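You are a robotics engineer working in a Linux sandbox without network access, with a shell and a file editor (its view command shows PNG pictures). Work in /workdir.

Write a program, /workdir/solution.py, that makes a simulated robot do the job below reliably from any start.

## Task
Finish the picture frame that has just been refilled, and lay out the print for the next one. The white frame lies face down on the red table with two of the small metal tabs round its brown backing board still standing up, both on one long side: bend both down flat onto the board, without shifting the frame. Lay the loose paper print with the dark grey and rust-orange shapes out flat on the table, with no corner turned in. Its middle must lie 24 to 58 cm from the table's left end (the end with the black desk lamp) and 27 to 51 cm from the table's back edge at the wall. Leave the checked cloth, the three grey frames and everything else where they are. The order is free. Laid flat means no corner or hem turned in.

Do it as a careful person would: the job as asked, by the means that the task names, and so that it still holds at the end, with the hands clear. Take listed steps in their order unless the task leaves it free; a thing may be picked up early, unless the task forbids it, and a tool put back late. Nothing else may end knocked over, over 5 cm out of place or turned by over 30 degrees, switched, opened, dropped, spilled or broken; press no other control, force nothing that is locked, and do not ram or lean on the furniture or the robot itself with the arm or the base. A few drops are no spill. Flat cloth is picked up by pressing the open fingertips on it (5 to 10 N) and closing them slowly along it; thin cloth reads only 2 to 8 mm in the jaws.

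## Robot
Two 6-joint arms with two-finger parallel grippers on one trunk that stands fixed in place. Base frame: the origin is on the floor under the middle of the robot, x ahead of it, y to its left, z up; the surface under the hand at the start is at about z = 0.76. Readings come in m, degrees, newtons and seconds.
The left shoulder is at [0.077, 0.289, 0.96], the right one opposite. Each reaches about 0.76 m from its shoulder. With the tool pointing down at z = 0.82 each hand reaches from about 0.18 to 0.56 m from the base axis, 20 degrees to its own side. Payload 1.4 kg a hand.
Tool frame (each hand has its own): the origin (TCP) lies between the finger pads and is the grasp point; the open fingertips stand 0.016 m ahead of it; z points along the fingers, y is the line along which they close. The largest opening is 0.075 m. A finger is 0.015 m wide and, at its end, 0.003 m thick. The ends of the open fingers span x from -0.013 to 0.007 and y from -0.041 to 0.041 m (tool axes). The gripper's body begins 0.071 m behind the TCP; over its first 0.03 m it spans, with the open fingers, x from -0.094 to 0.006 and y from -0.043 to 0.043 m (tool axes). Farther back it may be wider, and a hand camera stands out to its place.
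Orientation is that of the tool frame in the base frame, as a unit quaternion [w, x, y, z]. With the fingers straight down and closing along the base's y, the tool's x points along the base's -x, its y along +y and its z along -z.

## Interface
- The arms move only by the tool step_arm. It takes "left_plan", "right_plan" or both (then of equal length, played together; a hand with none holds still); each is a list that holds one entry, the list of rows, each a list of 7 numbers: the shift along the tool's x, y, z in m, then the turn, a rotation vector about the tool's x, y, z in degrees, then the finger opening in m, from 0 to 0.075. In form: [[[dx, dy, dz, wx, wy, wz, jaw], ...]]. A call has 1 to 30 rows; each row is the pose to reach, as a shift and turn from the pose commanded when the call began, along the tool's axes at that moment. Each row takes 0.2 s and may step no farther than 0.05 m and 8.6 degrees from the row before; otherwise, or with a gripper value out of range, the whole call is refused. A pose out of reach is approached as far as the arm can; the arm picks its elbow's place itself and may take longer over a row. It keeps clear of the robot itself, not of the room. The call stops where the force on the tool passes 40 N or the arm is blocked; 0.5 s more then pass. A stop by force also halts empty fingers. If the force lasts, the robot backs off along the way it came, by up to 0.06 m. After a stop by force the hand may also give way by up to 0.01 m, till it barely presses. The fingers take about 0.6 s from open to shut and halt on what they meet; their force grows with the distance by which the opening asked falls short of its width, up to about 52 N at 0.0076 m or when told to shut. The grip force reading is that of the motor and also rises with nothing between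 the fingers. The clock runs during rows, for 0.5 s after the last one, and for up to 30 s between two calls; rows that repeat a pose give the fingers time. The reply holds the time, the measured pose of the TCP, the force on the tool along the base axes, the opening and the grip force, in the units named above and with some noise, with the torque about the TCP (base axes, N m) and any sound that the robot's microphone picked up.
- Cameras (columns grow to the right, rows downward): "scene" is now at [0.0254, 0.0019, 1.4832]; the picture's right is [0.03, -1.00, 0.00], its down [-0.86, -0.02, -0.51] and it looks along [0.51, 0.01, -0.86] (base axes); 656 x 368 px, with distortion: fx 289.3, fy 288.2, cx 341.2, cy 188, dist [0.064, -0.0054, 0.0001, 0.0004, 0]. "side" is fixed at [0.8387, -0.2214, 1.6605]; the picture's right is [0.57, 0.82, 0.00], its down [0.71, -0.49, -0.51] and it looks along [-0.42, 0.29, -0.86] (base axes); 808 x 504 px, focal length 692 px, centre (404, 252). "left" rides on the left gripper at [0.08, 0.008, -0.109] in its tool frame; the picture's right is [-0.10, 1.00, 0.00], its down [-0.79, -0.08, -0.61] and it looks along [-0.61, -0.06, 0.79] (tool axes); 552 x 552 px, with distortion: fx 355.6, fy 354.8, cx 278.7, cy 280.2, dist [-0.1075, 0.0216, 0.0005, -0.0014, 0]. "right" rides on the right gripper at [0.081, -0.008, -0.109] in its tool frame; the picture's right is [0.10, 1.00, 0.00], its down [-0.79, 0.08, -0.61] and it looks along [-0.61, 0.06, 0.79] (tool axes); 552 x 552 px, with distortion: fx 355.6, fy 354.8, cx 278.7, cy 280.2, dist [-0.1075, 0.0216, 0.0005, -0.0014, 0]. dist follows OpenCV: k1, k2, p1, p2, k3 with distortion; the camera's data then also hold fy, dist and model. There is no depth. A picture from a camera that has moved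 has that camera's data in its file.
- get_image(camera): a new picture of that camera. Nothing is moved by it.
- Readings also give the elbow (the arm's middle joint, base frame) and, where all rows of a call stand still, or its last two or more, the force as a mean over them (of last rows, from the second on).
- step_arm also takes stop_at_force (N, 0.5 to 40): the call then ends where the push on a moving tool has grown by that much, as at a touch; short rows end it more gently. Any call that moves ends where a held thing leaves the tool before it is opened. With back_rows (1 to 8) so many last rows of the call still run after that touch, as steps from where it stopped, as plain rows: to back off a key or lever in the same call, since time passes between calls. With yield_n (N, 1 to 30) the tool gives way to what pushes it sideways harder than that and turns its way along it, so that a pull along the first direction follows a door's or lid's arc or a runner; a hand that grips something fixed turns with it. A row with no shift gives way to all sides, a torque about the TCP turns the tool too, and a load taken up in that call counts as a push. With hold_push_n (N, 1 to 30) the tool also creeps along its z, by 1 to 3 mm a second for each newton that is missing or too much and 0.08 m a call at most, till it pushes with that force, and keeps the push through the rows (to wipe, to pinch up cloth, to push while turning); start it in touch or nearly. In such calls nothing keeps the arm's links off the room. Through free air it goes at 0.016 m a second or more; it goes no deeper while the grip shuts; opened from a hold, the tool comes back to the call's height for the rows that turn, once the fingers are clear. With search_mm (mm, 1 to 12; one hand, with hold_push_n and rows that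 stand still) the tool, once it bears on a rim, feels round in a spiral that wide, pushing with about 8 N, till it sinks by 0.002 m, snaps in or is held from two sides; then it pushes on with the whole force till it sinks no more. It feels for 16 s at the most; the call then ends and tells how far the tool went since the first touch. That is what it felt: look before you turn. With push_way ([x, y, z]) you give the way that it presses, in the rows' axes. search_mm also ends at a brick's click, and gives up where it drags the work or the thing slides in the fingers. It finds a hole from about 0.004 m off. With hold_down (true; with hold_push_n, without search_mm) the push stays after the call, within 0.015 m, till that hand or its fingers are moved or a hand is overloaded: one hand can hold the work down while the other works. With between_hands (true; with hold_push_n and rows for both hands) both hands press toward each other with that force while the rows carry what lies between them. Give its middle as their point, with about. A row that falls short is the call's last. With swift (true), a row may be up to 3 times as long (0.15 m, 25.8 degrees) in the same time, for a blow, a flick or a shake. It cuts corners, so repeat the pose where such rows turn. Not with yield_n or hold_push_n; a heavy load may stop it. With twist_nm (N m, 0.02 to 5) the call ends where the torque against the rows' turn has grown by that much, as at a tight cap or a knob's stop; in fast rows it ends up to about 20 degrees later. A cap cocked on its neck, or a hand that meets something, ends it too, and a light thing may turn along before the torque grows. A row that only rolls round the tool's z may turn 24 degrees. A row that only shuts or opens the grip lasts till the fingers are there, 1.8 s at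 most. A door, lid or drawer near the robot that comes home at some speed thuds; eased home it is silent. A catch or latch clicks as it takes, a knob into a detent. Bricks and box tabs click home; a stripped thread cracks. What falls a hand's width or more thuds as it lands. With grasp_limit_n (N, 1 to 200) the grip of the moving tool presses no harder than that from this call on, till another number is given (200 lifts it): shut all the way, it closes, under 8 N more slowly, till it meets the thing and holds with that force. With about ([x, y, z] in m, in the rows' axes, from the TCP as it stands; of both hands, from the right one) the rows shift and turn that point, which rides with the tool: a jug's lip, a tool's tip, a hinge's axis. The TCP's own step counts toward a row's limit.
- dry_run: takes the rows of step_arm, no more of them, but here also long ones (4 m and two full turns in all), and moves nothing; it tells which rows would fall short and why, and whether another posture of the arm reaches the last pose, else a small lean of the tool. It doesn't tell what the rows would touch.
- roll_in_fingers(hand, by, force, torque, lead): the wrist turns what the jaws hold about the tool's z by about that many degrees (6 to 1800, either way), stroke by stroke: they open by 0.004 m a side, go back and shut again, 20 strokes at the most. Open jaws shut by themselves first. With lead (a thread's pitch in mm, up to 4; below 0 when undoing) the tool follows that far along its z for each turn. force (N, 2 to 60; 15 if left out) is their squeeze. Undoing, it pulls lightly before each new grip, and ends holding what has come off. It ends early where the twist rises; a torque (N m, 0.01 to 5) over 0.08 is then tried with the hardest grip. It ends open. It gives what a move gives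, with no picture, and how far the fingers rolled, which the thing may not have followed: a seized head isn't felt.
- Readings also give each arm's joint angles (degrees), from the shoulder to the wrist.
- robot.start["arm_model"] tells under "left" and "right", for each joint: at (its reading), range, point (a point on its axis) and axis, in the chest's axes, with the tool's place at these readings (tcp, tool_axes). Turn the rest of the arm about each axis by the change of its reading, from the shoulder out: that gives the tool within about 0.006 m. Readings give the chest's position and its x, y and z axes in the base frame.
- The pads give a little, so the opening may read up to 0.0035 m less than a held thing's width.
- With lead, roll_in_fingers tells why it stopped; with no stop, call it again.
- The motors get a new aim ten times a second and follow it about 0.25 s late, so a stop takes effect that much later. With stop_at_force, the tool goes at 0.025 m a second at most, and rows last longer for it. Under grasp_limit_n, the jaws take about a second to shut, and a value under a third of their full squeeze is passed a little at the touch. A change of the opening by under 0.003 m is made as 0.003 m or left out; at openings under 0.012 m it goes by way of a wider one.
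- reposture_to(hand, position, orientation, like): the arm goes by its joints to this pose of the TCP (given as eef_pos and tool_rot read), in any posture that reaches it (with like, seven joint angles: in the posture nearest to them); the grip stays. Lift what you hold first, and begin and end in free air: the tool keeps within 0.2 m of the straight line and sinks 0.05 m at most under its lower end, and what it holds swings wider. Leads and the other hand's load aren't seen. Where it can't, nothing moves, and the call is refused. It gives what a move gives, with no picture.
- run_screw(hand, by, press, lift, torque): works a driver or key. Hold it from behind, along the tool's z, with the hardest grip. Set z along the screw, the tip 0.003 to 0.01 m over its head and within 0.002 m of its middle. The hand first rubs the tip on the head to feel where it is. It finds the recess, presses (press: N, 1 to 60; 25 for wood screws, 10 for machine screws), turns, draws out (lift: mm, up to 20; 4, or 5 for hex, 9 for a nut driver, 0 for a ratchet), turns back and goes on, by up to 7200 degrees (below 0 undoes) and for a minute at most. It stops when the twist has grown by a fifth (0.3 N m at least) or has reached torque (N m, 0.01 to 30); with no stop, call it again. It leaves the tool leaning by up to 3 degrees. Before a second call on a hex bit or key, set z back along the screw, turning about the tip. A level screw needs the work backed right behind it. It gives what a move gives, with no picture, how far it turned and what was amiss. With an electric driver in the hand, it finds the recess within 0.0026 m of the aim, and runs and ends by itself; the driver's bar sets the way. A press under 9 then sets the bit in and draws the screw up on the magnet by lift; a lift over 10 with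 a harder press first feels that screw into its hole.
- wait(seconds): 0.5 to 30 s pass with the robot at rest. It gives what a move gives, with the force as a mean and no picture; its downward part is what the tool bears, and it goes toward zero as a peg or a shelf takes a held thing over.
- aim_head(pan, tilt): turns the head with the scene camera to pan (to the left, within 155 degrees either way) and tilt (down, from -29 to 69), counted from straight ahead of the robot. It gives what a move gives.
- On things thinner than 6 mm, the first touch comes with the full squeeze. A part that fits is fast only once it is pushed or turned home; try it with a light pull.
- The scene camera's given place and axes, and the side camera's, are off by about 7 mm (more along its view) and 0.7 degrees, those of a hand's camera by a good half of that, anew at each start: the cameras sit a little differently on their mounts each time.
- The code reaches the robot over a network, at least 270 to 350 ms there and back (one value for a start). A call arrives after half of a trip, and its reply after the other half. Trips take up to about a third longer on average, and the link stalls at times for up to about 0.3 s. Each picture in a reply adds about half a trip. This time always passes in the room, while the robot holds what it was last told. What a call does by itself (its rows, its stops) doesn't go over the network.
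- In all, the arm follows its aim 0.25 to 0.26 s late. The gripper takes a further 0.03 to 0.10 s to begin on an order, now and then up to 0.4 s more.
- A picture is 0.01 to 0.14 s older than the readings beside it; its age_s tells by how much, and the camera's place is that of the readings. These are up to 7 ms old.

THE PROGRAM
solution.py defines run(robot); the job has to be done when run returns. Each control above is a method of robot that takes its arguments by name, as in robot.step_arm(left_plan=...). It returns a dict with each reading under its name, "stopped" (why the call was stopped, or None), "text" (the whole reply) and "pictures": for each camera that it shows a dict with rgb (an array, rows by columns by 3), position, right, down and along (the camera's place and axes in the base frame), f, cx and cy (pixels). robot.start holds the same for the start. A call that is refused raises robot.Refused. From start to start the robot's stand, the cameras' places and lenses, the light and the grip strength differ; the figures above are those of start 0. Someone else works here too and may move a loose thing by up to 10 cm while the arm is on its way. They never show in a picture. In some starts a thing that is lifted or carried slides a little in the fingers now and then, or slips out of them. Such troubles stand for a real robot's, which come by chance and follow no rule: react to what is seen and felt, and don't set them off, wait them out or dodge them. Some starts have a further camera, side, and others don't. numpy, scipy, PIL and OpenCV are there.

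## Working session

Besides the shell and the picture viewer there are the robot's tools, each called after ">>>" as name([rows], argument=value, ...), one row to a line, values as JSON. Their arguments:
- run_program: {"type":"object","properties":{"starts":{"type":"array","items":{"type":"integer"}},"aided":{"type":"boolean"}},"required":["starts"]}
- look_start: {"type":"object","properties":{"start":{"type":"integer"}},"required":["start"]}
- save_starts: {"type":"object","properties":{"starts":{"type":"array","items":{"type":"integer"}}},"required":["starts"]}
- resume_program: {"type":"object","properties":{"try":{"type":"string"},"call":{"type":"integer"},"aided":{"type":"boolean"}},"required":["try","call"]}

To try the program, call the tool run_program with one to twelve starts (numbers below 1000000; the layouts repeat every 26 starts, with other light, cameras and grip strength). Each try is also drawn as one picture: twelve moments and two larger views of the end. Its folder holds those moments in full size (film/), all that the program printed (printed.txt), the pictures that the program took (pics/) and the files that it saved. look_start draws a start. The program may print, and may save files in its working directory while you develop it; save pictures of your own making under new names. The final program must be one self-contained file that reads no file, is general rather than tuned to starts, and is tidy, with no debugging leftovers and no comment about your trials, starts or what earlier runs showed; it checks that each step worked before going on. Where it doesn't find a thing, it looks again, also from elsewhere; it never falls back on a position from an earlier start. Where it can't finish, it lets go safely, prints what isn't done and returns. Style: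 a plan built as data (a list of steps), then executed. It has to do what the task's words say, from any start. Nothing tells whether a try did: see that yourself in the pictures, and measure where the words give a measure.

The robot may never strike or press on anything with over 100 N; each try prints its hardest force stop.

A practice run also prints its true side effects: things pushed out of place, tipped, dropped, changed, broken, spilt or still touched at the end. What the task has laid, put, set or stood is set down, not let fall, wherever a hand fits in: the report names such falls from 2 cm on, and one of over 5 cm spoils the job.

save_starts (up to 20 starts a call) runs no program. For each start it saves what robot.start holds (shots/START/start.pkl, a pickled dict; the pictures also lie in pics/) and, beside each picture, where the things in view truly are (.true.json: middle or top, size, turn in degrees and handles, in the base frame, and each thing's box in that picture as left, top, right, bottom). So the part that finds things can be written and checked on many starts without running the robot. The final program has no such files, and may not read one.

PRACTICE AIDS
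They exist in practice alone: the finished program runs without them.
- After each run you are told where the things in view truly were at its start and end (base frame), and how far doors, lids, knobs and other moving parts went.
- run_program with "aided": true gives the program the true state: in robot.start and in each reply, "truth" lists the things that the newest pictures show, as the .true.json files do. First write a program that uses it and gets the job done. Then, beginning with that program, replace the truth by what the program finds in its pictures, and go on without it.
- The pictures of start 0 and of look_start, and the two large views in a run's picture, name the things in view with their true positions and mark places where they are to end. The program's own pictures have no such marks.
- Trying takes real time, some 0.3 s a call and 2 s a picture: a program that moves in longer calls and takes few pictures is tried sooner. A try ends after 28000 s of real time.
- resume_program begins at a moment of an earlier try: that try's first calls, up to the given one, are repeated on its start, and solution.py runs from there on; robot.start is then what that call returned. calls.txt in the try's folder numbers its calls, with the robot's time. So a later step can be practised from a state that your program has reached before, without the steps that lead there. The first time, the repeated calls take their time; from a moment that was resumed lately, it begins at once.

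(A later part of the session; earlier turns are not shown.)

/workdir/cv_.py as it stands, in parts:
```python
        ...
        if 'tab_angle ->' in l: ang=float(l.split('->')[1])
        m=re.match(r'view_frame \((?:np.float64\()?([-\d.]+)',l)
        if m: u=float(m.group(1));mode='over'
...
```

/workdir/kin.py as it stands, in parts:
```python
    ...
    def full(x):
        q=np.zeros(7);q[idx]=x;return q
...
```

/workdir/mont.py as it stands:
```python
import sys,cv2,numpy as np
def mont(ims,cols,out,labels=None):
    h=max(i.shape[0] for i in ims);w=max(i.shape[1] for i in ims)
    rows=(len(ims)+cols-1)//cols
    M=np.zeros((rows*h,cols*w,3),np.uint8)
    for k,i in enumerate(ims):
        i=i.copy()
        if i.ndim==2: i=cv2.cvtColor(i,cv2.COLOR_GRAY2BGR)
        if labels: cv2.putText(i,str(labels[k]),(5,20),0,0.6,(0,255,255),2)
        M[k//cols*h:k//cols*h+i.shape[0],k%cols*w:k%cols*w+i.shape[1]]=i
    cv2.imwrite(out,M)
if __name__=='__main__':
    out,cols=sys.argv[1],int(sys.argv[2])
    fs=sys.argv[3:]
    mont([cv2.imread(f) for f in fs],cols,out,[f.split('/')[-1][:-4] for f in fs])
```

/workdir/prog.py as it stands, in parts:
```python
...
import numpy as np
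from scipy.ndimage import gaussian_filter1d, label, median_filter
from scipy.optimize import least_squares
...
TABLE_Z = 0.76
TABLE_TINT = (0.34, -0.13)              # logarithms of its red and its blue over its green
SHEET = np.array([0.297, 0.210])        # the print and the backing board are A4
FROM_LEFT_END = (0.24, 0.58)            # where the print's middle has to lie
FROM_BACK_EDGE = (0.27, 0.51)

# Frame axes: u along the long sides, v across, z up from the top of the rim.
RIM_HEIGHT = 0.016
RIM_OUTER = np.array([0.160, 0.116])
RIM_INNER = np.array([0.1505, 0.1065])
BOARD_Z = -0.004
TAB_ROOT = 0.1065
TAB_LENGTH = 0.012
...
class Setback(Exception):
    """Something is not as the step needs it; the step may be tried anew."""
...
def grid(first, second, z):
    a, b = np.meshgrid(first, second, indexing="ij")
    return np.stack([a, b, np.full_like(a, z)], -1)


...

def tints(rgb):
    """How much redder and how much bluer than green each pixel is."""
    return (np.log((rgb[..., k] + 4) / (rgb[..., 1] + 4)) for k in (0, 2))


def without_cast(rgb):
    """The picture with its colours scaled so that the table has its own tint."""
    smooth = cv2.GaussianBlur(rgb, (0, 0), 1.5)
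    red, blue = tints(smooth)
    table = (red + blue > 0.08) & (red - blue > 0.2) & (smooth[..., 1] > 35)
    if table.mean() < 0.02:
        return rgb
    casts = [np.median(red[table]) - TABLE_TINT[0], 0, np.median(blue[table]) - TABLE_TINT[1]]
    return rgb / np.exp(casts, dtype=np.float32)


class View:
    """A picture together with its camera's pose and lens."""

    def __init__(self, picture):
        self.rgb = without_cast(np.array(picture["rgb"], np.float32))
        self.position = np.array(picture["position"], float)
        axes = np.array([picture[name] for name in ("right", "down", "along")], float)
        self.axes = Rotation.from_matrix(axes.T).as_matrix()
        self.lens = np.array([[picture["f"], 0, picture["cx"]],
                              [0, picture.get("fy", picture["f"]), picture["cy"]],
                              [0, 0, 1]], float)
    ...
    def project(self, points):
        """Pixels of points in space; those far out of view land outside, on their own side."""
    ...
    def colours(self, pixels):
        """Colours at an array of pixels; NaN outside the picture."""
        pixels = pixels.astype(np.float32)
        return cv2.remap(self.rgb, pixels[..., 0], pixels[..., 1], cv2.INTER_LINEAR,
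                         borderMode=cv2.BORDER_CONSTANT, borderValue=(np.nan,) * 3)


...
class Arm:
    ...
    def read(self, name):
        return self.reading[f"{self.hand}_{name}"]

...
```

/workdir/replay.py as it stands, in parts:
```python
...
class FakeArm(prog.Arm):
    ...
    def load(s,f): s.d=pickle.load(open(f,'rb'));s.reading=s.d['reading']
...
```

View /workdir/v/a.png

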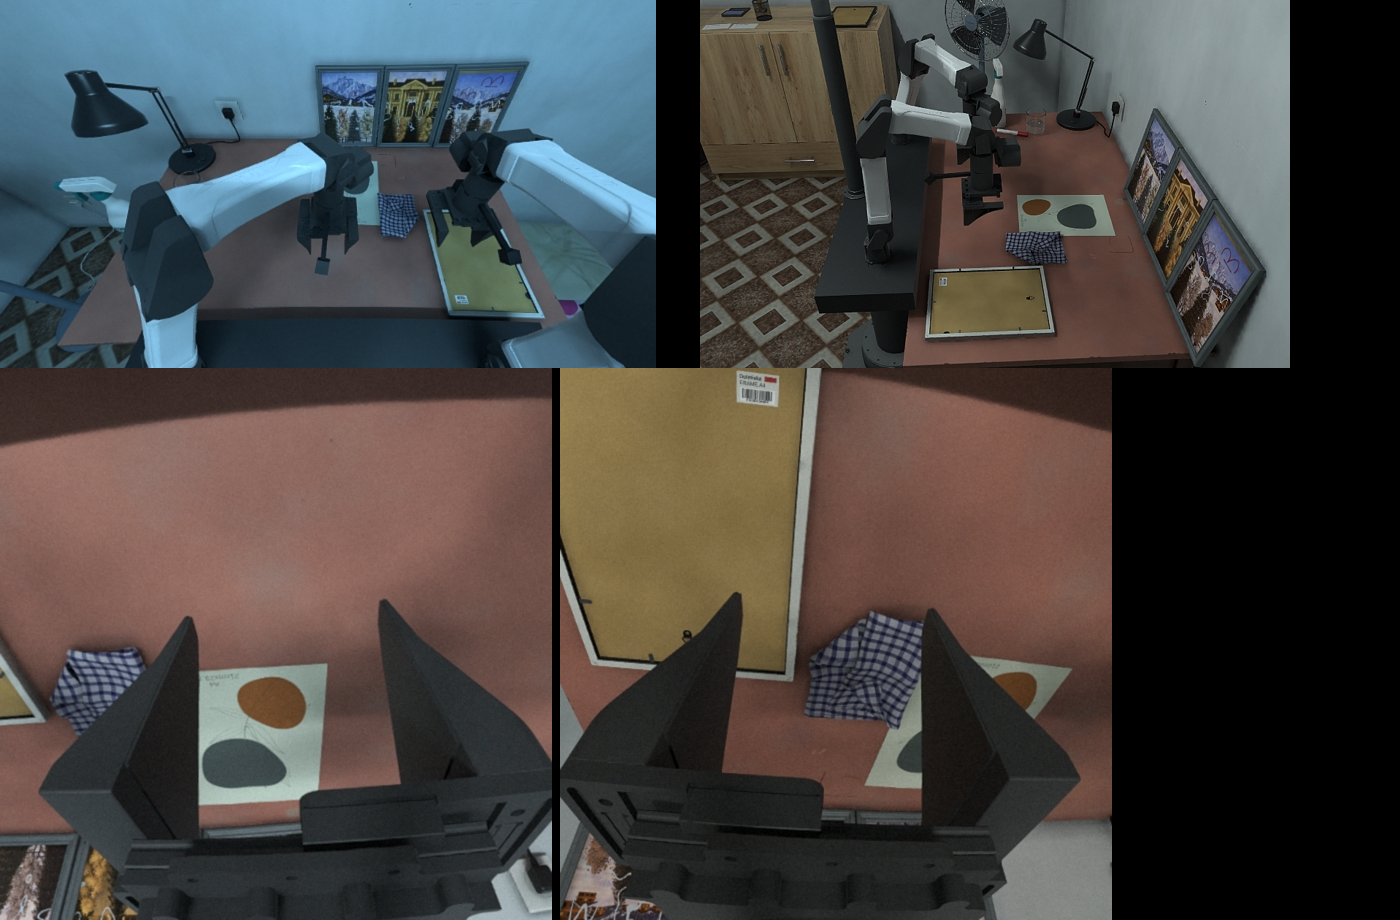

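>>> save_starts(starts=[41237,1080,1081,1082,1083,1084,1085,1086,1087,1088,1089,1090,1091,1092,1093,1094,1095,1096,1097,1098])

```text
shots/41237: start.pkl, pics/000_scene.true.json, pics/000_right.true.json, pics/000_left.true.json, pics/000_side.true.json
shots/1080: start.pkl, pics/000_scene.true.json, pics/000_right.true.json, pics/000_left.true.json, pics/000_side.true.json
shots/1081: start.pkl, pics/000_scene.true.json, pics/000_right.true.json, pics/000_left.true.json, pics/000_side.true.json
shots/1082: start.pkl, pics/000_scene.true.json, pics/000_right.true.json, pics/000_left.true.json, pics/000_side.true.json
shots/1083: start.pkl, pics/000_scene.true.json, pics/000_right.true.json, pics/000_left.true.json, pics/000_side.true.json
shots/1084: start.pkl, pics/000_scene.true.json, pics/000_right.true.json, pics/000_left.true.json, pics/000_side.true.json
shots/1085: start.pkl, pics/000_scene.true.json, pics/000_right.true.json, pics/000_left.true.json, pics/000_side.true.json
shots/1086: start.pkl, pics/000_scene.true.json, pics/000_right.true.json, pics/000_left.true.json, pics/000_side.true.json
shots/1087: start.pkl, pics/000_scene.true.json, pics/000_right.true.json, pics/000_left.true.json, pics/000_side.true.json
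shots/1088: start.pkl, pics/000_scene.true.json, pics/000_right.true.json, pics/000_left.true.json, pics/000_side.true.json
shots/1089: start.pkl, pics/000_scene.true.json, pics/000_right.true.json, pics/000_left.true.json, pics/000_side.true.json
shots/1090: start.pkl, pics/000_scene.true.json, pics/000_right.true.json, pics/000_left.true.json, pics/000_side.true.json
shots/1091: start.pkl, pics/000_scene.true.json, pics/000_right.true.json, pics/000_left.true.json, pics/000_side.true.json
shots/1092: start.pkl, pics/000_scene.true.json, pics/000_right.true.json, pics/000_left.true.json, pics/000_side.true.json
shots/1093: start.pkl, pics/000_scene.true.json, pics/000_right.true.json, pics/000_left.true.json, pics/000_side.true.json
shots/1094: start.pkl, pics/000_scene.true.json, pics/000_right.true.json, pics/000_left.true.json, pics/000_side.true.json
shots/1095: start.pkl, pics/000_scene.true.json, pics/000_right.true.json, pics/000_left.true.json, pics/000_side.true.json
shots/1096: start.pkl, pics/000_scene.true.json, pics/000_right.true.json, pics/000_left.true.json, pics/000_side.true.json
shots/1097: start.pkl, pics/000_scene.true.json, pics/000_right.true.json, pics/000_left.true.json, pics/000_side.true.json
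shots/1098: start.pkl, pics/000_scene.true.json, pics/000_right.true.json, pics/000_left.true.json, pics/000_side.true.json
```

```bash
cd /workdir; cat chk.py; python chk.py 038 30004 107640 2>&1 | tail -8; cat runs/038_start41237/pics/005_scene.json
```

```text
"""sequence of an unaided run from its pictures; last far overview -> v/a.png"""
import sys,glob,json,cv2,numpy as np,re
from mont import mont
ims=[];lab=[]
show=sys.argv[2:]
for run in sorted(glob.glob(f'runs/{sys.argv[1]}*')):
    fs=[f for f in sorted(glob.glob(run+'/pics/*.json')) if not f.split('/')[-1].startswith('000')]
    P=[(f,np.array(json.load(open(f))['position'])) for f in fs]
    R=[p for f,p in P if 'right' in f];y0=R[2][1];xm=(R[2][0]+R[3][0])/2
    seq='';far=None
    for f,p in P:
        if 'scene' in f: seq+='.'
        elif p[1]<y0+0.05:
            seq+='F' if p[0]>xm else 'N'
            if p[0]>xm: far=f
        else: seq+='c'
    print(run[5:],seq)
    if run.split('start')[1] in show:
        im=cv2.imread(far.replace('.json','.png'))[60:300]
        ims.append(cv2.resize(np.clip(im*1.4,0,255).astype(np.uint8),None,fx=1.4,fy=1.4,interpolation=cv2.INTER_CUBIC));lab.append(run.split('start')[1])
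if ims: mont(ims,2,'v/a.png',lab)
038_start218399 ..NNFNFcccc......FccFNcccc........NcccccN.....
038_start30004 ..NNFNFccc........Fccccc..NNFcccFNccc........NccN.....
038_start329051 ..NNFNFccc........FcccFNccc........NcccN.....
Traceback (most recent call last):
  File "/workdir/chk.py", line 9, in <module>
    R=[p for f,p in P if 'right' in f];y0=R[2][1];xm=(R[2][0]+R[3][0])/2
                                          ~^^^
IndexError: list index out of range
{"position": [0.0339, 0.007, 1.4931], "right": [0.088, -0.9961, 0.0], "down": [-0.7842, -0.0693, -0.6166], "along": [0.6142, 0.0543, -0.7873], "f": 251.4, "cx": 341.2, "cy": 188.0, "fy": 250.4, "dist": [0.064, -0.0054, 0.0001, 0.0004, 0], "model": "radial", "age_s": 0.105}
```

```bash
cd /workdir; sed -i 's/    R=\[p for f,p in P if .right. in f\];y0/    R=[p for f,p in P if "right" in f]\n    if len(R)<4: print(run[5:],"no hand views");continue\n    y0/' chk.py; python chk.py 038 30004 107640
```

```text
038_start107640 ..NNFNFccccc........FcccccFNcccc......NcccN.....
038_start218399 ..NNFNFcccc......FccFNcccc........NcccccN.....
038_start30004 ..NNFNFccc........Fccccc..NNFcccFNccc........NccN.....
038_start329051 ..NNFNFccc........FcccFNccc........NcccN.....
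038_start41237 no hand views
038_start430772 ..NNFNFccc........FcccFNcccc........NccN.....
038_start52871 ..NNFNFccc......FccFNcccc........NccN.....
038_start541986 ..NNFNFccc......FcccFcccccFNccccc......NccccN.....
038_start63310 ..NNFNFccc........FcccFNcccc......NcccN.....
038_start74455 ..NNFNFccc........FcccFNccccc........NcccN.....
038_start85102 ..NNFNFccc........FcccFNcccc......NccccN.....
038_start96783 ..NNFNFccc......FcccFNcccccc........NcccNcccccN.....
```

View /workdir/v/a.png

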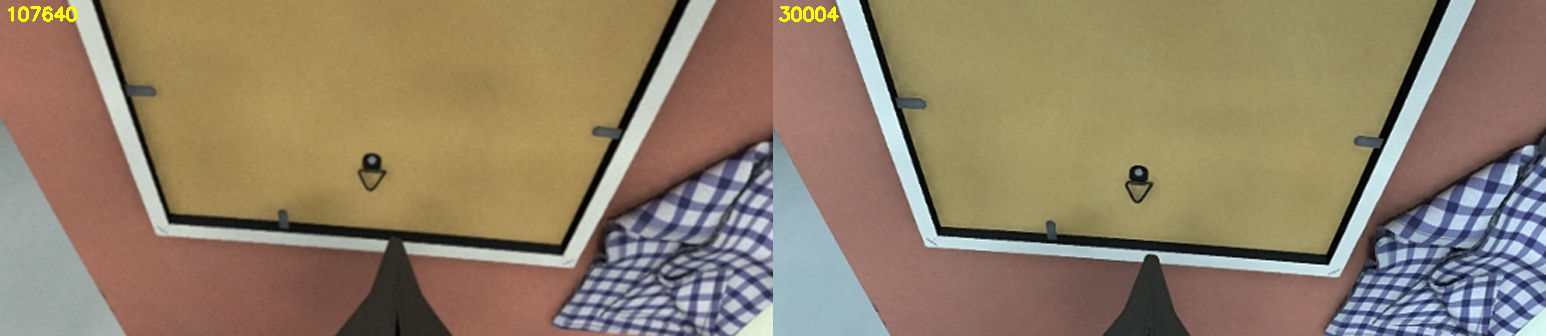

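>>> save_starts(starts=[1100,1101,1102,1103,1104,1105,1106,1107,1108,1109,1110,1111,1112,1113,1114,1115,1116,1117,1118,1119])

```text
shots/1100: start.pkl, pics/000_scene.true.json, pics/000_right.true.json, pics/000_left.true.json, pics/000_side.true.json
shots/1101: start.pkl, pics/000_scene.true.json, pics/000_right.true.json, pics/000_left.true.json, pics/000_side.true.json
shots/1102: start.pkl, pics/000_scene.true.json, pics/000_right.true.json, pics/000_left.true.json, pics/000_side.true.json
shots/1103: start.pkl, pics/000_scene.true.json, pics/000_right.true.json, pics/000_left.true.json, pics/000_side.true.json
shots/1104: start.pkl, pics/000_scene.true.json, pics/000_right.true.json, pics/000_left.true.json, pics/000_side.true.json
shots/1105: start.pkl, pics/000_scene.true.json, pics/000_right.true.json, pics/000_left.true.json, pics/000_side.true.json
shots/1106: start.pkl, pics/000_scene.true.json, pics/000_right.true.json, pics/000_left.true.json, pics/000_side.true.json
shots/1107: start.pkl, pics/000_scene.true.json, pics/000_right.true.json, pics/000_left.true.json, pics/000_side.true.json
shots/1108: start.pkl, pics/000_scene.true.json, pics/000_right.true.json, pics/000_left.true.json, pics/000_side.true.json
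shots/1109: start.pkl, pics/000_scene.true.json, pics/000_right.true.json, pics/000_left.true.json, pics/000_side.true.json
shots/1110: start.pkl, pics/000_scene.true.json, pics/000_right.true.json, pics/000_left.true.json, pics/000_side.true.json
shots/1111: start.pkl, pics/000_scene.true.json, pics/000_right.true.json, pics/000_left.true.json, pics/000_side.true.json
shots/1112: start.pkl, pics/000_scene.true.json, pics/000_right.true.json, pics/000_left.true.json, pics/000_side.true.json
shots/1113: start.pkl, pics/000_scene.true.json, pics/000_right.true.json, pics/000_left.true.json, pics/000_side.true.json
shots/1114: start.pkl, pics/000_scene.true.json, pics/000_right.true.json, pics/000_left.true.json, pics/000_side.true.json
shots/1115: start.pkl, pics/000_scene.true.json, pics/000_right.true.json, pics/000_left.true.json, pics/000_side.true.json
shots/1116: start.pkl, pics/000_scene.true.json, pics/000_right.true.json, pics/000_left.true.json, pics/000_side.true.json
shots/1117: start.pkl, pics/000_scene.true.json, pics/000_right.true.json, pics/000_left.true.json, pics/000_side.true.json
shots/1118: start.pkl, pics/000_scene.true.json, pics/000_right.true.json, pics/000_left.true.json, pics/000_side.true.json
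shots/1119: start.pkl, pics/000_scene.true.json, pics/000_right.true.json, pics/000_left.true.json, pics/000_side.true.json
```

>>> save_starts(starts=[1120,1121,1122,1123,1124,1125,1126,1127,1128,1129,1130,1131,1132,1133,1134,1135,1136,1137,1138,1139])

```text
shots/1120: start.pkl, pics/000_scene.true.json, pics/000_right.true.json, pics/000_left.true.json, pics/000_side.true.json
shots/1121: start.pkl, pics/000_scene.true.json, pics/000_right.true.json, pics/000_left.true.json, pics/000_side.true.json
shots/1122: start.pkl, pics/000_scene.true.json, pics/000_right.true.json, pics/000_left.true.json, pics/000_side.true.json
shots/1123: start.pkl, pics/000_scene.true.json, pics/000_right.true.json, pics/000_left.true.json, pics/000_side.true.json
shots/1124: start.pkl, pics/000_scene.true.json, pics/000_right.true.json, pics/000_left.true.json, pics/000_side.true.json
shots/1125: start.pkl, pics/000_scene.true.json, pics/000_right.true.json, pics/000_left.true.json, pics/000_side.true.json
shots/1126: start.pkl, pics/000_scene.true.json, pics/000_right.true.json, pics/000_left.true.json, pics/000_side.true.json
shots/1127: start.pkl, pics/000_scene.true.json, pics/000_right.true.json, pics/000_left.true.json, pics/000_side.true.json
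shots/1128: start.pkl, pics/000_scene.true.json, pics/000_right.true.json, pics/000_left.true.json, pics/000_side.true.json
shots/1129: start.pkl, pics/000_scene.true.json, pics/000_right.true.json, pics/000_left.true.json, pics/000_side.true.json
shots/1130: start.pkl, pics/000_scene.true.json, pics/000_right.true.json, pics/000_left.true.json, pics/000_side.true.json
shots/1131: start.pkl, pics/000_scene.true.json, pics/000_right.true.json, pics/000_left.true.json, pics/000_side.true.json
shots/1132: start.pkl, pics/000_scene.true.json, pics/000_right.true.json, pics/000_left.true.json, pics/000_side.true.json
shots/1133: start.pkl, pics/000_scene.true.json, pics/000_right.true.json, pics/000_left.true.json, pics/000_side.true.json
shots/1134: start.pkl, pics/000_scene.true.json, pics/000_right.true.json, pics/000_left.true.json, pics/000_side.true.json
shots/1135: start.pkl, pics/000_scene.true.json, pics/000_right.true.json, pics/000_left.true.json, pics/000_side.true.json
shots/1136: start.pkl, pics/000_scene.true.json, pics/000_right.true.json, pics/000_left.true.json, pics/000_side.true.json
shots/1137: start.pkl, pics/000_scene.true.json, pics/000_right.true.json, pics/000_left.true.json, pics/000_side.true.json
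shots/1138: start.pkl, pics/000_scene.true.json, pics/000_right.true.json, pics/000_left.true.json, pics/000_side.true.json
shots/1139: start.pkl, pics/000_scene.true.json, pics/000_right.true.json, pics/000_left.true.json, pics/000_side.true.json
```

>>> save_starts(starts=[1140,1141,1142,1143,1144,1145,1146,1147,1148,1149,1150,1151,1152,1153,1154,1155,1156,1157,1158,1159])

```text
shots/1140: start.pkl, pics/000_scene.true.json, pics/000_right.true.json, pics/000_left.true.json, pics/000_side.true.json
shots/1141: start.pkl, pics/000_scene.true.json, pics/000_right.true.json, pics/000_left.true.json, pics/000_side.true.json
shots/1142: start.pkl, pics/000_scene.true.json, pics/000_right.true.json, pics/000_left.true.json, pics/000_side.true.json
shots/1143: start.pkl, pics/000_scene.true.json, pics/000_right.true.json, pics/000_left.true.json, pics/000_side.true.json
shots/1144: start.pkl, pics/000_scene.true.json, pics/000_right.true.json, pics/000_left.true.json, pics/000_side.true.json
shots/1145: start.pkl, pics/000_scene.true.json, pics/000_right.true.json, pics/000_left.true.json, pics/000_side.true.json
shots/1146: start.pkl, pics/000_scene.true.json, pics/000_right.true.json, pics/000_left.true.json, pics/000_side.true.json
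shots/1147: start.pkl, pics/000_scene.true.json, pics/000_right.true.json, pics/000_left.true.json, pics/000_side.true.json
shots/1148: start.pkl, pics/000_scene.true.json, pics/000_right.true.json, pics/000_left.true.json, pics/000_side.true.json
shots/1149: start.pkl, pics/000_scene.true.json, pics/000_right.true.json, pics/000_left.true.json, pics/000_side.true.json
shots/1150: start.pkl, pics/000_scene.true.json, pics/000_right.true.json, pics/000_left.true.json, pics/000_side.true.json
shots/1151: start.pkl, pics/000_scene.true.json, pics/000_right.true.json, pics/000_left.true.json, pics/000_side.true.json
shots/1152: start.pkl, pics/000_scene.true.json, pics/000_right.true.json, pics/000_left.true.json, pics/000_side.true.json
shots/1153: start.pkl, pics/000_scene.true.json, pics/000_right.true.json, pics/000_left.true.json, pics/000_side.true.json
shots/1154: start.pkl, pics/000_scene.true.json, pics/000_right.true.json, pics/000_left.true.json, pics/000_side.true.json
shots/1155: start.pkl, pics/000_scene.true.json, pics/000_right.true.json, pics/000_left.true.json, pics/000_side.true.json
shots/1156: start.pkl, pics/000_scene.true.json, pics/000_right.true.json, pics/000_left.true.json, pics/000_side.true.json
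shots/1157: start.pkl, pics/000_scene.true.json, pics/000_right.true.json, pics/000_left.true.json, pics/000_side.true.json
shots/1158: start.pkl, pics/000_scene.true.json, pics/000_right.true.json, pics/000_left.true.json, pics/000_side.true.json
shots/1159: start.pkl, pics/000_scene.true.json, pics/000_right.true.json, pics/000_left.true.json, pics/000_side.true.json
```

>>> save_starts(starts=[1160,1161,1162,1163,1164,1165,1166,1167,1168,1169,1170,1171,1172,1173,1174,1175,1176,1177,1178,1179])

```text
shots/1160: start.pkl, pics/000_scene.true.json, pics/000_right.true.json, pics/000_left.true.json, pics/000_side.true.json
shots/1161: start.pkl, pics/000_scene.true.json, pics/000_right.true.json, pics/000_left.true.json, pics/000_side.true.json
shots/1162: start.pkl, pics/000_scene.true.json, pics/000_right.true.json, pics/000_left.true.json, pics/000_side.true.json
shots/1163: start.pkl, pics/000_scene.true.json, pics/000_right.true.json, pics/000_left.true.json, pics/000_side.true.json
shots/1164: start.pkl, pics/000_scene.true.json, pics/000_right.true.json, pics/000_left.true.json, pics/000_side.true.json
shots/1165: start.pkl, pics/000_scene.true.json, pics/000_right.true.json, pics/000_left.true.json, pics/000_side.true.json
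shots/1166: start.pkl, pics/000_scene.true.json, pics/000_right.true.json, pics/000_left.true.json, pics/000_side.true.json
shots/1167: start.pkl, pics/000_scene.true.json, pics/000_right.true.json, pics/000_left.true.json, pics/000_side.true.json
shots/1168: start.pkl, pics/000_scene.true.json, pics/000_right.true.json, pics/000_left.true.json, pics/000_side.true.json
shots/1169: start.pkl, pics/000_scene.true.json, pics/000_right.true.json, pics/000_left.true.json, pics/000_side.true.json
shots/1170: start.pkl, pics/000_scene.true.json, pics/000_right.true.json, pics/000_left.true.json, pics/000_side.true.json
shots/1171: start.pkl, pics/000_scene.true.json, pics/000_right.true.json, pics/000_left.true.json, pics/000_side.true.json
shots/1172: start.pkl, pics/000_scene.true.json, pics/000_right.true.json, pics/000_left.true.json, pics/000_side.true.json
shots/1173: start.pkl, pics/000_scene.true.json, pics/000_right.true.json, pics/000_left.true.json, pics/000_side.true.json
shots/1174: start.pkl, pics/000_scene.true.json, pics/000_right.true.json, pics/000_left.true.json, pics/000_side.true.json
shots/1175: start.pkl, pics/000_scene.true.json, pics/000_right.true.json, pics/000_left.true.json, pics/000_side.true.json
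shots/1176: start.pkl, pics/000_scene.true.json, pics/000_right.true.json, pics/000_left.true.json, pics/000_side.true.json
shots/1177: start.pkl, pics/000_scene.true.json, pics/000_right.true.json, pics/000_left.true.json, pics/000_side.true.json
shots/1178: start.pkl, pics/000_scene.true.json, pics/000_right.true.json, pics/000_left.true.json, pics/000_side.true.json
shots/1179: start.pkl, pics/000_scene.true.json, pics/000_right.true.json, pics/000_left.true.json, pics/000_side.true.json
```

>>> save_starts(starts=[1180,1181,1182,1183,1184,1185,1186,1187,1188,1189,1190,1191,1192,1193,1194,1195,1196,1197,1198,1199])

```text
shots/1180: start.pkl, pics/000_scene.true.json, pics/000_right.true.json, pics/000_left.true.json, pics/000_side.true.json
shots/1181: start.pkl, pics/000_scene.true.json, pics/000_right.true.json, pics/000_left.true.json, pics/000_side.true.json
shots/1182: start.pkl, pics/000_scene.true.json, pics/000_right.true.json, pics/000_left.true.json, pics/000_side.true.json
shots/1183: start.pkl, pics/000_scene.true.json, pics/000_right.true.json, pics/000_left.true.json, pics/000_side.true.json
shots/1184: start.pkl, pics/000_scene.true.json, pics/000_right.true.json, pics/000_left.true.json, pics/000_side.true.json
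shots/1185: start.pkl, pics/000_scene.true.json, pics/000_right.true.json, pics/000_left.true.json, pics/000_side.true.json
shots/1186: start.pkl, pics/000_scene.true.json, pics/000_right.true.json, pics/000_left.true.json, pics/000_side.true.json
shots/1187: start.pkl, pics/000_scene.true.json, pics/000_right.true.json, pics/000_left.true.json, pics/000_side.true.json
shots/1188: start.pkl, pics/000_scene.true.json, pics/000_right.true.json, pics/000_left.true.json, pics/000_side.true.json
shots/1189: start.pkl, pics/000_scene.true.json, pics/000_right.true.json, pics/000_left.true.json, pics/000_side.true.json
shots/1190: start.pkl, pics/000_scene.true.json, pics/000_right.true.json, pics/000_left.true.json, pics/000_side.true.json
shots/1191: start.pkl, pics/000_scene.true.json, pics/000_right.true.json, pics/000_left.true.json, pics/000_side.true.json
shots/1192: start.pkl, pics/000_scene.true.json, pics/000_right.true.json, pics/000_left.true.json, pics/000_side.true.json
shots/1193: start.pkl, pics/000_scene.true.json, pics/000_right.true.json, pics/000_left.true.json, pics/000_side.true.json
shots/1194: start.pkl, pics/000_scene.true.json, pics/000_right.true.json, pics/000_left.true.json, pics/000_side.true.json
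shots/1195: start.pkl, pics/000_scene.true.json, pics/000_right.true.json, pics/000_left.true.json, pics/000_side.true.json
shots/1196: start.pkl, pics/000_scene.true.json, pics/000_right.true.json, pics/000_left.true.json, pics/000_side.true.json
shots/1197: start.pkl, pics/000_scene.true.json, pics/000_right.true.json, pics/000_left.true.json, pics/000_side.true.json
shots/1198: start.pkl, pics/000_scene.true.json, pics/000_right.true.json, pics/000_left.true.json, pics/000_side.true.json
shots/1199: start.pkl, pics/000_scene.true.json, pics/000_right.true.json, pics/000_left.true.json, pics/000_side.true.json
```

```bash
cd /workdir; ls shots | wc -l; cat > raw.py <<'E'
# raw camera statistics over the saved starts (no white balance)
import glob,pickle,json,numpy as np,cv2,prog_v9 as P
np.set_printoptions(precision=2,suppress=True,linewidth=200)
P.without_cast=lambda rgb:rgb
def feats(rgb):
    return np.c_[np.log((rgb[:,0]+4)/(rgb[:,1]+4)),np.log((rgb[:,2]+4)/(rgb[:,1]+4)),rgb[:,1],rgb.max(1)]
R={}
for d in sorted(glob.glob('shots/*'),key=lambda s:int(s[6:])):
    s=int(d[6:]);st=pickle.load(open(d+'/start.pkl','rb'))
    T={}
    for f in glob.glob(d+'/pics/*.true.json'):
        t=json.load(open(f));t=t if isinstance(t,list) else t['things']
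        T.update({x['name']:x for x in t})
    fr=np.array(T['white picture frame']['centre'][:2])
    for cam in('scene','right','left'):
        v=P.View(st['pictures'][cam]);raw=v.rgb.copy();v.rgb=cv2.GaussianBlur(v.rgb,(0,0),0.8)
        def samp(x0,x1,y0,y1,z):
            x=v.colours(v.project(P.grid(np.arange(x0,x1,.003),np.arange(y0,y1,.003),z))).reshape(-1,3);return feats(x[~np.isnan(x).any(1)])
        if cam=='scene': t=samp(.30,.40,fr[1]+.2,fr[1]+.33,.76)
        else:
            p=np.array(st[cam+'_eef_pos']); t=samp(.24,.32,max(p[1]-.03,fr[1]+.14),max(p[1]+.03,fr[1]+.2),.76)
        g=raw[...,1]
        noise=1.48*np.median(abs(g-cv2.GaussianBlur(g,(0,0),1.5)))
        a=cv2.GaussianBlur(g,(0,0),0.7);b=cv2.GaussianBlur(g,(0,0),2.5)
        gm=lambda x:np.hypot(cv2.Sobel(x,5,1,0),cv2.Sobel(x,5,0,1))
        sharp=np.percentile(gm(a),99.7)/np.percentile(gm(b),99.7)
        if len(t)>20: R.setdefault(cam,{})[s]=np.r_[np.median(t,0),noise,sharp,(raw.max(-1)>=254).mean()]
pickle.dump(R,open('raw.pkl','wb'))
for cam,r in R.items():
    M=np.array(list(r.values()));S=np.array(list(r));print(cam,len(M))
    for k,n in enumerate('red blue level max noise sharp clipped'.split()):
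        o=np.argsort(M[:,k]);print(' ',n,'med %.2f'%np.median(M[:,k]),'low',[(int(S[i]),round(M[i,k],2)) for i in o[:4]],'high',[(int(S[i]),round(M[i,k],2)) for i in o[-4:]])
E
python raw.py 2>&1 | sed 's/np.float64//g; s/np.float32//g'
```

```text
226
scene 226
  red med 0.34 low [(41237, (0.0)), (1114, (0.27)), (1080, (0.28)), (20, (0.28))] high [(1043, (0.41)), (12, (0.41)), (18, (0.43)), (1002, (0.44))]
  blue med -0.13 low [(1002, (-0.2)), (1029, (-0.19)), (18, (-0.18)), (1189, (-0.18))] high [(1192, (-0.08)), (20, (-0.08)), (1182, (-0.06)), (41237, (0.06))]
  level med 72.42 low [(1130, (54.32)), (1022, (55.68)), (1121, (58.17)), (1072, (59.69))] high [(1046, (92.58)), (1155, (92.7)), (1172, (98.52)), (1191, (101.86))]
  max med 102.48 low [(1130, (77.86)), (1121, (77.94)), (1022, (78.36)), (1072, (81.82))] high [(1046, (129.65)), (1015, (132.37)), (1191, (141.67)), (1172, (142.25))]
  noise med 1.89 low [(1050, (0.99)), (1108, (1.07)), (1024, (1.09)), (1163, (1.1))] high [(1144, (3.39)), (1124, (3.4)), (1016, (3.48)), (1039, (3.57))]
  sharp med 2.19 low [(1014, (1.97)), (9, (1.97)), (1179, (1.98)), (1104, (1.99))] high [(1076, (2.38)), (1088, (2.38)), (22, (2.44)), (1140, (2.47))]
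  clipped med 0.00 low [(0, (0.0)), (1, (0.0)), (3, (0.0)), (4, (0.0))] high [(1155, (0.0)), (41237, (0.0)), (1191, (0.01)), (1046, (0.01))]
right 226
  red med 0.29 low [(1059, (0.2)), (2, (0.21)), (1087, (0.21)), (1072, (0.22))] high [(1190, (0.36)), (1093, (0.36)), (1116, (0.37)), (1015, (0.51))]
  blue med -0.11 low [(1015, (-0.25)), (1105, (-0.17)), (1068, (-0.17)), (1093, (-0.16))] high [(0, (-0.06)), (1023, (-0.05)), (1087, (-0.04)), (1115, (-0.02))]
  level med 88.05 low [(1181, (61.12)), (1103, (69.01)), (1184, (70.32)), (1165, (71.33))] high [(1072, (109.57)), (1023, (110.83)), (20, (115.12)), (1151, (132.45))]
  max med 117.66 low [(1181, (81.17)), (1149, (92.82)), (1103, (93.37)), (1184, (93.42))] high [(1095, (145.72)), (1026, (147.25)), (20, (148.8)), (1151, (173.04))]
  noise med 1.53 low [(1167, (0.85)), (1152, (0.87)), (6, (0.87)), (1032, (0.87))] high [(1136, (2.71)), (1011, (2.71)), (1059, (2.74)), (1060, (2.75))]
  sharp med 2.44 low [(1022, (2.0)), (1020, (2.04)), (1050, (2.06)), (1127, (2.06))] high [(1079, (2.89)), (1114, (2.9)), (1010, (2.93)), (1181, (2.98))]
  clipped med 0.00 low [(0, (0.0)), (1, (0.0)), (2, (0.0)), (3, (0.0))] high [(1162, (0.0)), (1158, (0.0)), (1151, (0.0)), (20, (0.0))]
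left 226
  red med 0.32 low [(1020, (0.23)), (1004, (0.25)), (1009, (0.25)), (1098, (0.26))] high [(1138, (0.38)), (1179, (0.39)), (1037, (0.39)), (1178, (0.43))]
  blue med -0.12 low [(1138, (-0.19)), (1164, (-0.19)), (1008, (-0.18)), (1095, (-0.18))] high [(1020, (-0.08)), (16, (-0.08)), (41237, (-0.08)), (1115, (-0.07))]
  level med 103.04 low [(1083, (83.71)), (1125, (85.21)), (1078, (85.52)), (1103, (86.75))] high [(0, (126.82)), (1175, (127.94)), (1192, (130.31)), (4, (157.78))]
  max med 143.27 low [(1125, (116.95)), (1083, (117.37)), (1009, (117.82)), (1071, (120.78))] high [(1095, (177.89)), (1175, (177.94)), (1192, (186.38)), (4, (210.44))]
  noise med 1.54 low [(22, (0.82)), (1158, (0.87)), (1077, (0.88)), (1005, (0.9))] high [(1187, (2.62)), (1105, (2.63)), (1046, (2.66)), (1194, (2.68))]
  sharp med 2.18 low [(1146, (1.82)), (1160, (1.83)), (1110, (1.84)), (1079, (1.84))] high [(1066, (2.53)), (1118, (2.53)), (1075, (2.54)), (1057, (2.54))]
  clipped med 0.00 low [(0, (0.0)), (2, (0.0)), (3, (0.0)), (5, (0.0))] high [(1195, (0.0)), (1046, (0.0)), (1111, (0.0)), (4, (0.03))]
```

```bash
cd /workdir; cat > th.py <<'E'
import glob,json,cv2,numpy as np,prog_v9 as P
from mont import mont
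ims=[];lab=[]
def hist(f):
    rgb=cv2.imread(f)[...,::-1].astype(np.float32)
    sm=cv2.GaussianBlur(rgb,(0,0),1.5);r,b=P.tints(sm);ok=sm[...,1]>25
    H=np.histogram2d(r[ok],b[ok],100,[[-1,1]]*2)[0]/ok.sum()
    H=np.sqrt(cv2.GaussianBlur(H,(0,0),1.0))
    im=cv2.resize(np.clip(H/0.1*255,0,255).astype(np.uint8),None,fx=3,fy=3,interpolation=cv2.INTER_NEAREST)
    im=cv2.applyColorMap(im,cv2.COLORMAP_INFERNO);im[150,::4]=255;im[::4,150]=255
    return im,cv2.resize(rgb[...,::-1].astype(np.uint8),(300,300))
fs=['runs/038_start41237/pics/005_scene.png','runs/038_start30004/pics/005_scene.png','shots/1015/pics/000_right.png']
R=sorted(glob.glob('runs/038_start30004/pics/*_right.png'));fs+=[R[1],R[2],R[3],R[8],R[-2]]
for f in fs:
    a,b=hist(f);ims+=[b,a];lab+=[f[-28:],'']
mont(ims,4,'v/a.png',lab)
E
python th.py
```

```text
(no output)
```

View /workdir/v/a.png

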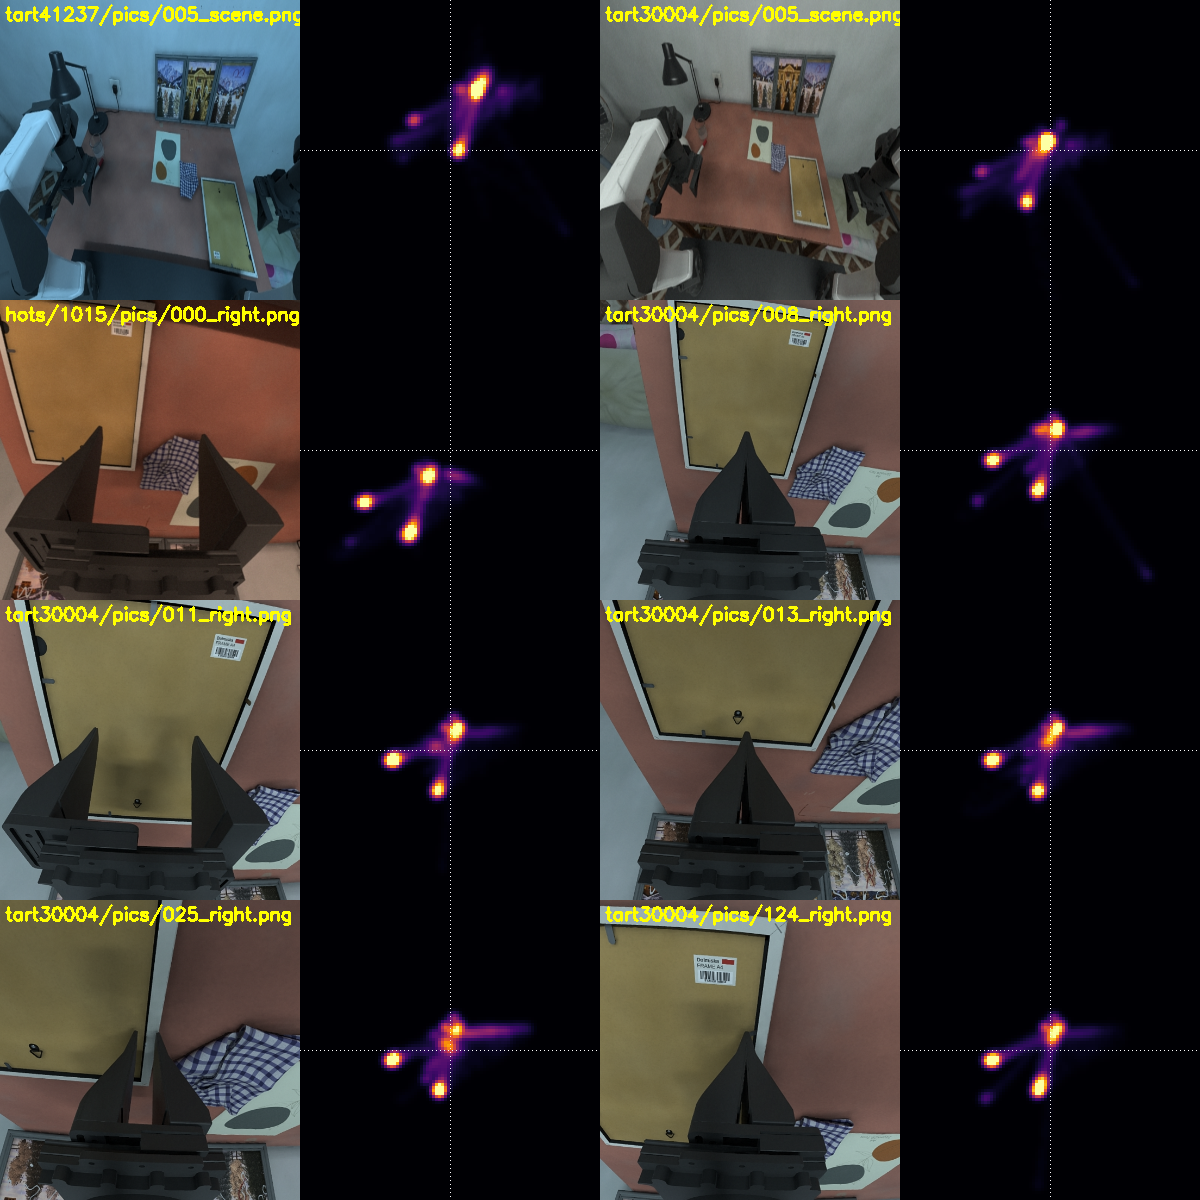

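```bash
cd /workdir; python - <<'E'
s=open('prog.py').read()
a=s.index('def tints(rgb):');b=s.index('class View:')
new='''def tints(rgb):
    """How much redder and how much bluer than green each pixel is."""
    return [np.log((rgb[..., k] + 4) / (rgb[..., 1] + 4)) for k in (0, 2)]


def without_cast(rgb):
    """The picture with its colours scaled so that the table has its own tint and brightness.

    Whatever the camera's cast, the table is told by the pattern that its tint
    makes with those of the board and of grey things.
    """
    smooth = cv2.GaussianBlur(rgb, (0, 0), 1.5)[::2, ::2].reshape(-1, 3)
    smooth = smooth[smooth[:, 1] >= 0.4 * np.median(smooth[:, 1])]
    seen, casts = np.transpose(tints(smooth)), np.linspace(-0.8, 0.8, 81)
    votes = sum(np.sqrt(gaussian_filter(np.histogram2d(*(seen - tint).T, casts)[0], 2))
                for tint in (TABLE_TINT, BOARD_TINT, GREY_TINT))
    cast = casts[np.argwhere(votes == votes.max())[0]] + 0.01
    table = np.linalg.norm(seen - cast - TABLE_TINT, axis=1) < 0.12
    if table.mean() < 0.01:
        raise Setback("the picture does not show the table")
    red, blue = np.median(seen[table], axis=0) - TABLE_TINT
    gain = TABLE_LEVEL / np.median(smooth[table, 1]) / np.exp([red, 0, blue])
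    return rgb * gain.astype(np.float32)


'''
s=s[:a]+new+s[b:]
s=s.replace('''TABLE_TINT = (0.34, -0.13)              # logarithms of its red and its blue over its green
''','')
s=s.replace('''FROM_BACK_EDGE = (0.27, 0.51)
''','''FROM_BACK_EDGE = (0.27, 0.51)

# A tint is the logarithms of a colour's red and its blue over its green.
TABLE_TINT = (0.34, -0.13)
BOARD_TINT = (0.14, -0.44)
GREY_TINT = (-0.05, 0.0)
TABLE_LEVEL = 75                        # the green to which the table is scaled in every picture
''')
s=s.replace('import gaussian_filter1d, label','import gaussian_filter, gaussian_filter1d, label')
open('prog.py','w').write(s)
E
cat > wb.py <<'E'
# new white balance against the old one on stored pictures, also with artificial faults
import glob,cv2,numpy as np,prog,prog_v9,sys,time
from multiprocessing import Pool
np.set_printoptions(precision=3,suppress=True,linewidth=200)
def gain(fn,rgb):
    o=fn(rgb);return np.log(o.reshape(-1,3).sum(0)/rgb.reshape(-1,3).sum(0))
def one(f):
    cv2.setNumThreads(1)
    rgb=cv2.imread(f)[...,::-1].astype(np.float32)
    rng=np.random.default_rng(abs(hash(f))%2**31)
    try:
        g=gain(prog.without_cast,rgb)
    except prog.Setback: return f,np.full(8,9.)
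    o=gain(prog_v9.without_cast,rgb)
    t=rng.uniform(-1,1);e=rng.uniform(-0.7,0.5);k=np.array([-0.45*t,0,0.3*t])+rng.normal(0,.05,3)+e
    bad=np.clip(np.round(rgb*np.exp(k)),0,255).astype(np.float32)
    try: h=gain(prog.without_cast,bad)+k
    except prog.Setback: h=np.full(3,9.)
    return f,np.r_[g[0]-g[1]-o[0],g[2]-g[1]-o[2],g[1],h[0]-h[1]-g[0]+g[1],h[2]-h[1]-g[2]+g[1],h[1]-g[1],t,e]
if __name__=='__main__':
    fs=[f for f in glob.glob('runs/03[5-9]*/pics/*.png')+glob.glob('runs/028*/pics/*.png')+glob.glob('shots/*/pics/000_*.png') if 'side' not in f]
    R=Pool(4).map(one,fs,20);F=[r[0] for r in R];M=np.array([r[1] for r in R]);print(len(M))
    for k,n in enumerate(['red vs old','blue vs old','level gain','fault red','fault blue','fault level']):
        keep=[i for i in range(len(F)) if not('41237' in F[i] and 'scene' in F[i] and k<2)]
        o=sorted(keep,key=lambda i:M[i,k]);print(n,'sd %.3f'%M[keep,k].std())
        for i in o[:2]+o[-2:]: print('   ',F[i],M[i])
E
nproc; time python wb.py
```

```text
2
3010
red vs old sd 0.001
    shots/1015/pics/000_right.png [-0.004  0.002  0.068  0.008 -0.006 -0.001  0.25  -0.541]
    shots/12/pics/000_scene.png [-0.004  0.002  0.127 -0.015  0.014  0.     0.735  0.493]
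    runs/028_start113/pics/069_right.png [ 0.011 -0.003 -0.09  -0.024  0.01   0.003  0.819 -0.068]
    runs/028_start113/pics/074_right.png [ 0.011 -0.002 -0.01  -0.011  0.006  0.     0.462  0.411]
blue vs old sd 0.001
    runs/028_start105/pics/162_right.png [ 0.001 -0.004 -0.018  0.019 -0.041  0.    -0.892 -0.31 ]
    runs/028_start113/pics/071_right.png [ 0.008 -0.003 -0.057 -0.032  0.014  0.002  0.696 -0.662]
    runs/037_start2006/pics/088_right.png [ 0.006  0.004 -0.009 -0.021 -0.006 -0.004  0.469 -0.023]
    runs/038_start85102/pics/071_right.png [-0.     0.006 -0.01   0.028 -0.032 -0.001 -0.868 -0.438]
level gain sd 0.135
    shots/4/pics/000_left.png [ 0.     0.001 -0.664 -0.004  0.001 -0.023  0.409  0.273]
    shots/1192/pics/000_left.png [ 0.    -0.002 -0.445  0.008  0.004  0.004  0.121  0.28 ]
    shots/1110/pics/000_scene.png [-0.     0.002  0.377  0.004  0.005  0.001 -0.136  0.196]
    shots/1130/pics/000_scene.png [ 0.     0.002  0.41  -0.015  0.007  0.004  0.468  0.063]
fault red sd 0.017
    runs/038_start41237/pics/065_scene.png [ 0.342 -0.191 -0.008 -0.042  0.013  0.002  0.814 -0.516]
    runs/038_start541986/pics/006_scene.png [ 0.001 -0.     0.194 -0.041  0.025  0.001  0.994 -0.446]
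    runs/038_start63310/pics/048_right.png [-0.     0.001 -0.136  0.295 -0.007 -0.051 -0.939  0.457]
    runs/036_start1078/pics/096_right.png [-0.001  0.001 -0.058  0.308 -0.016 -0.077 -0.933  0.459]
fault blue sd 0.014
    runs/037_start2004/pics/005_scene.png [-0.    -0.001  0.212  0.035 -0.062 -0.004 -0.818 -0.674]
    runs/028_start104/pics/050_right.png [ 0.    -0.001  0.264  0.03  -0.058 -0.004 -0.929 -0.412]
    runs/036_start1078/pics/071_right.png [-0.     0.001 -0.12  -0.022  0.034 -0.001  0.968 -0.586]
    runs/035_start1022/pics/104_scene.png [ 0.002  0.     0.332 -0.01   0.036 -0.002  0.825 -0.558]
fault level sd 0.009
    runs/036_start1078/pics/096_right.png [-0.001  0.001 -0.058  0.308 -0.016 -0.077 -0.933  0.459]
    runs/038_start63310/pics/018_right.png [-0.     0.001 -0.106  0.135 -0.001 -0.064 -0.549  0.438]
    shots/1190/pics/000_right.png [-0.002  0.    -0.194  0.032 -0.005  0.125 -0.701  0.397]
    shots/1194/pics/000_left.png [-0.001  0.    -0.239  0.036 -0.01   0.371 -0.894  0.437]
real	2m5.412s
user	3m48.461s
sys	0m15.306s
```

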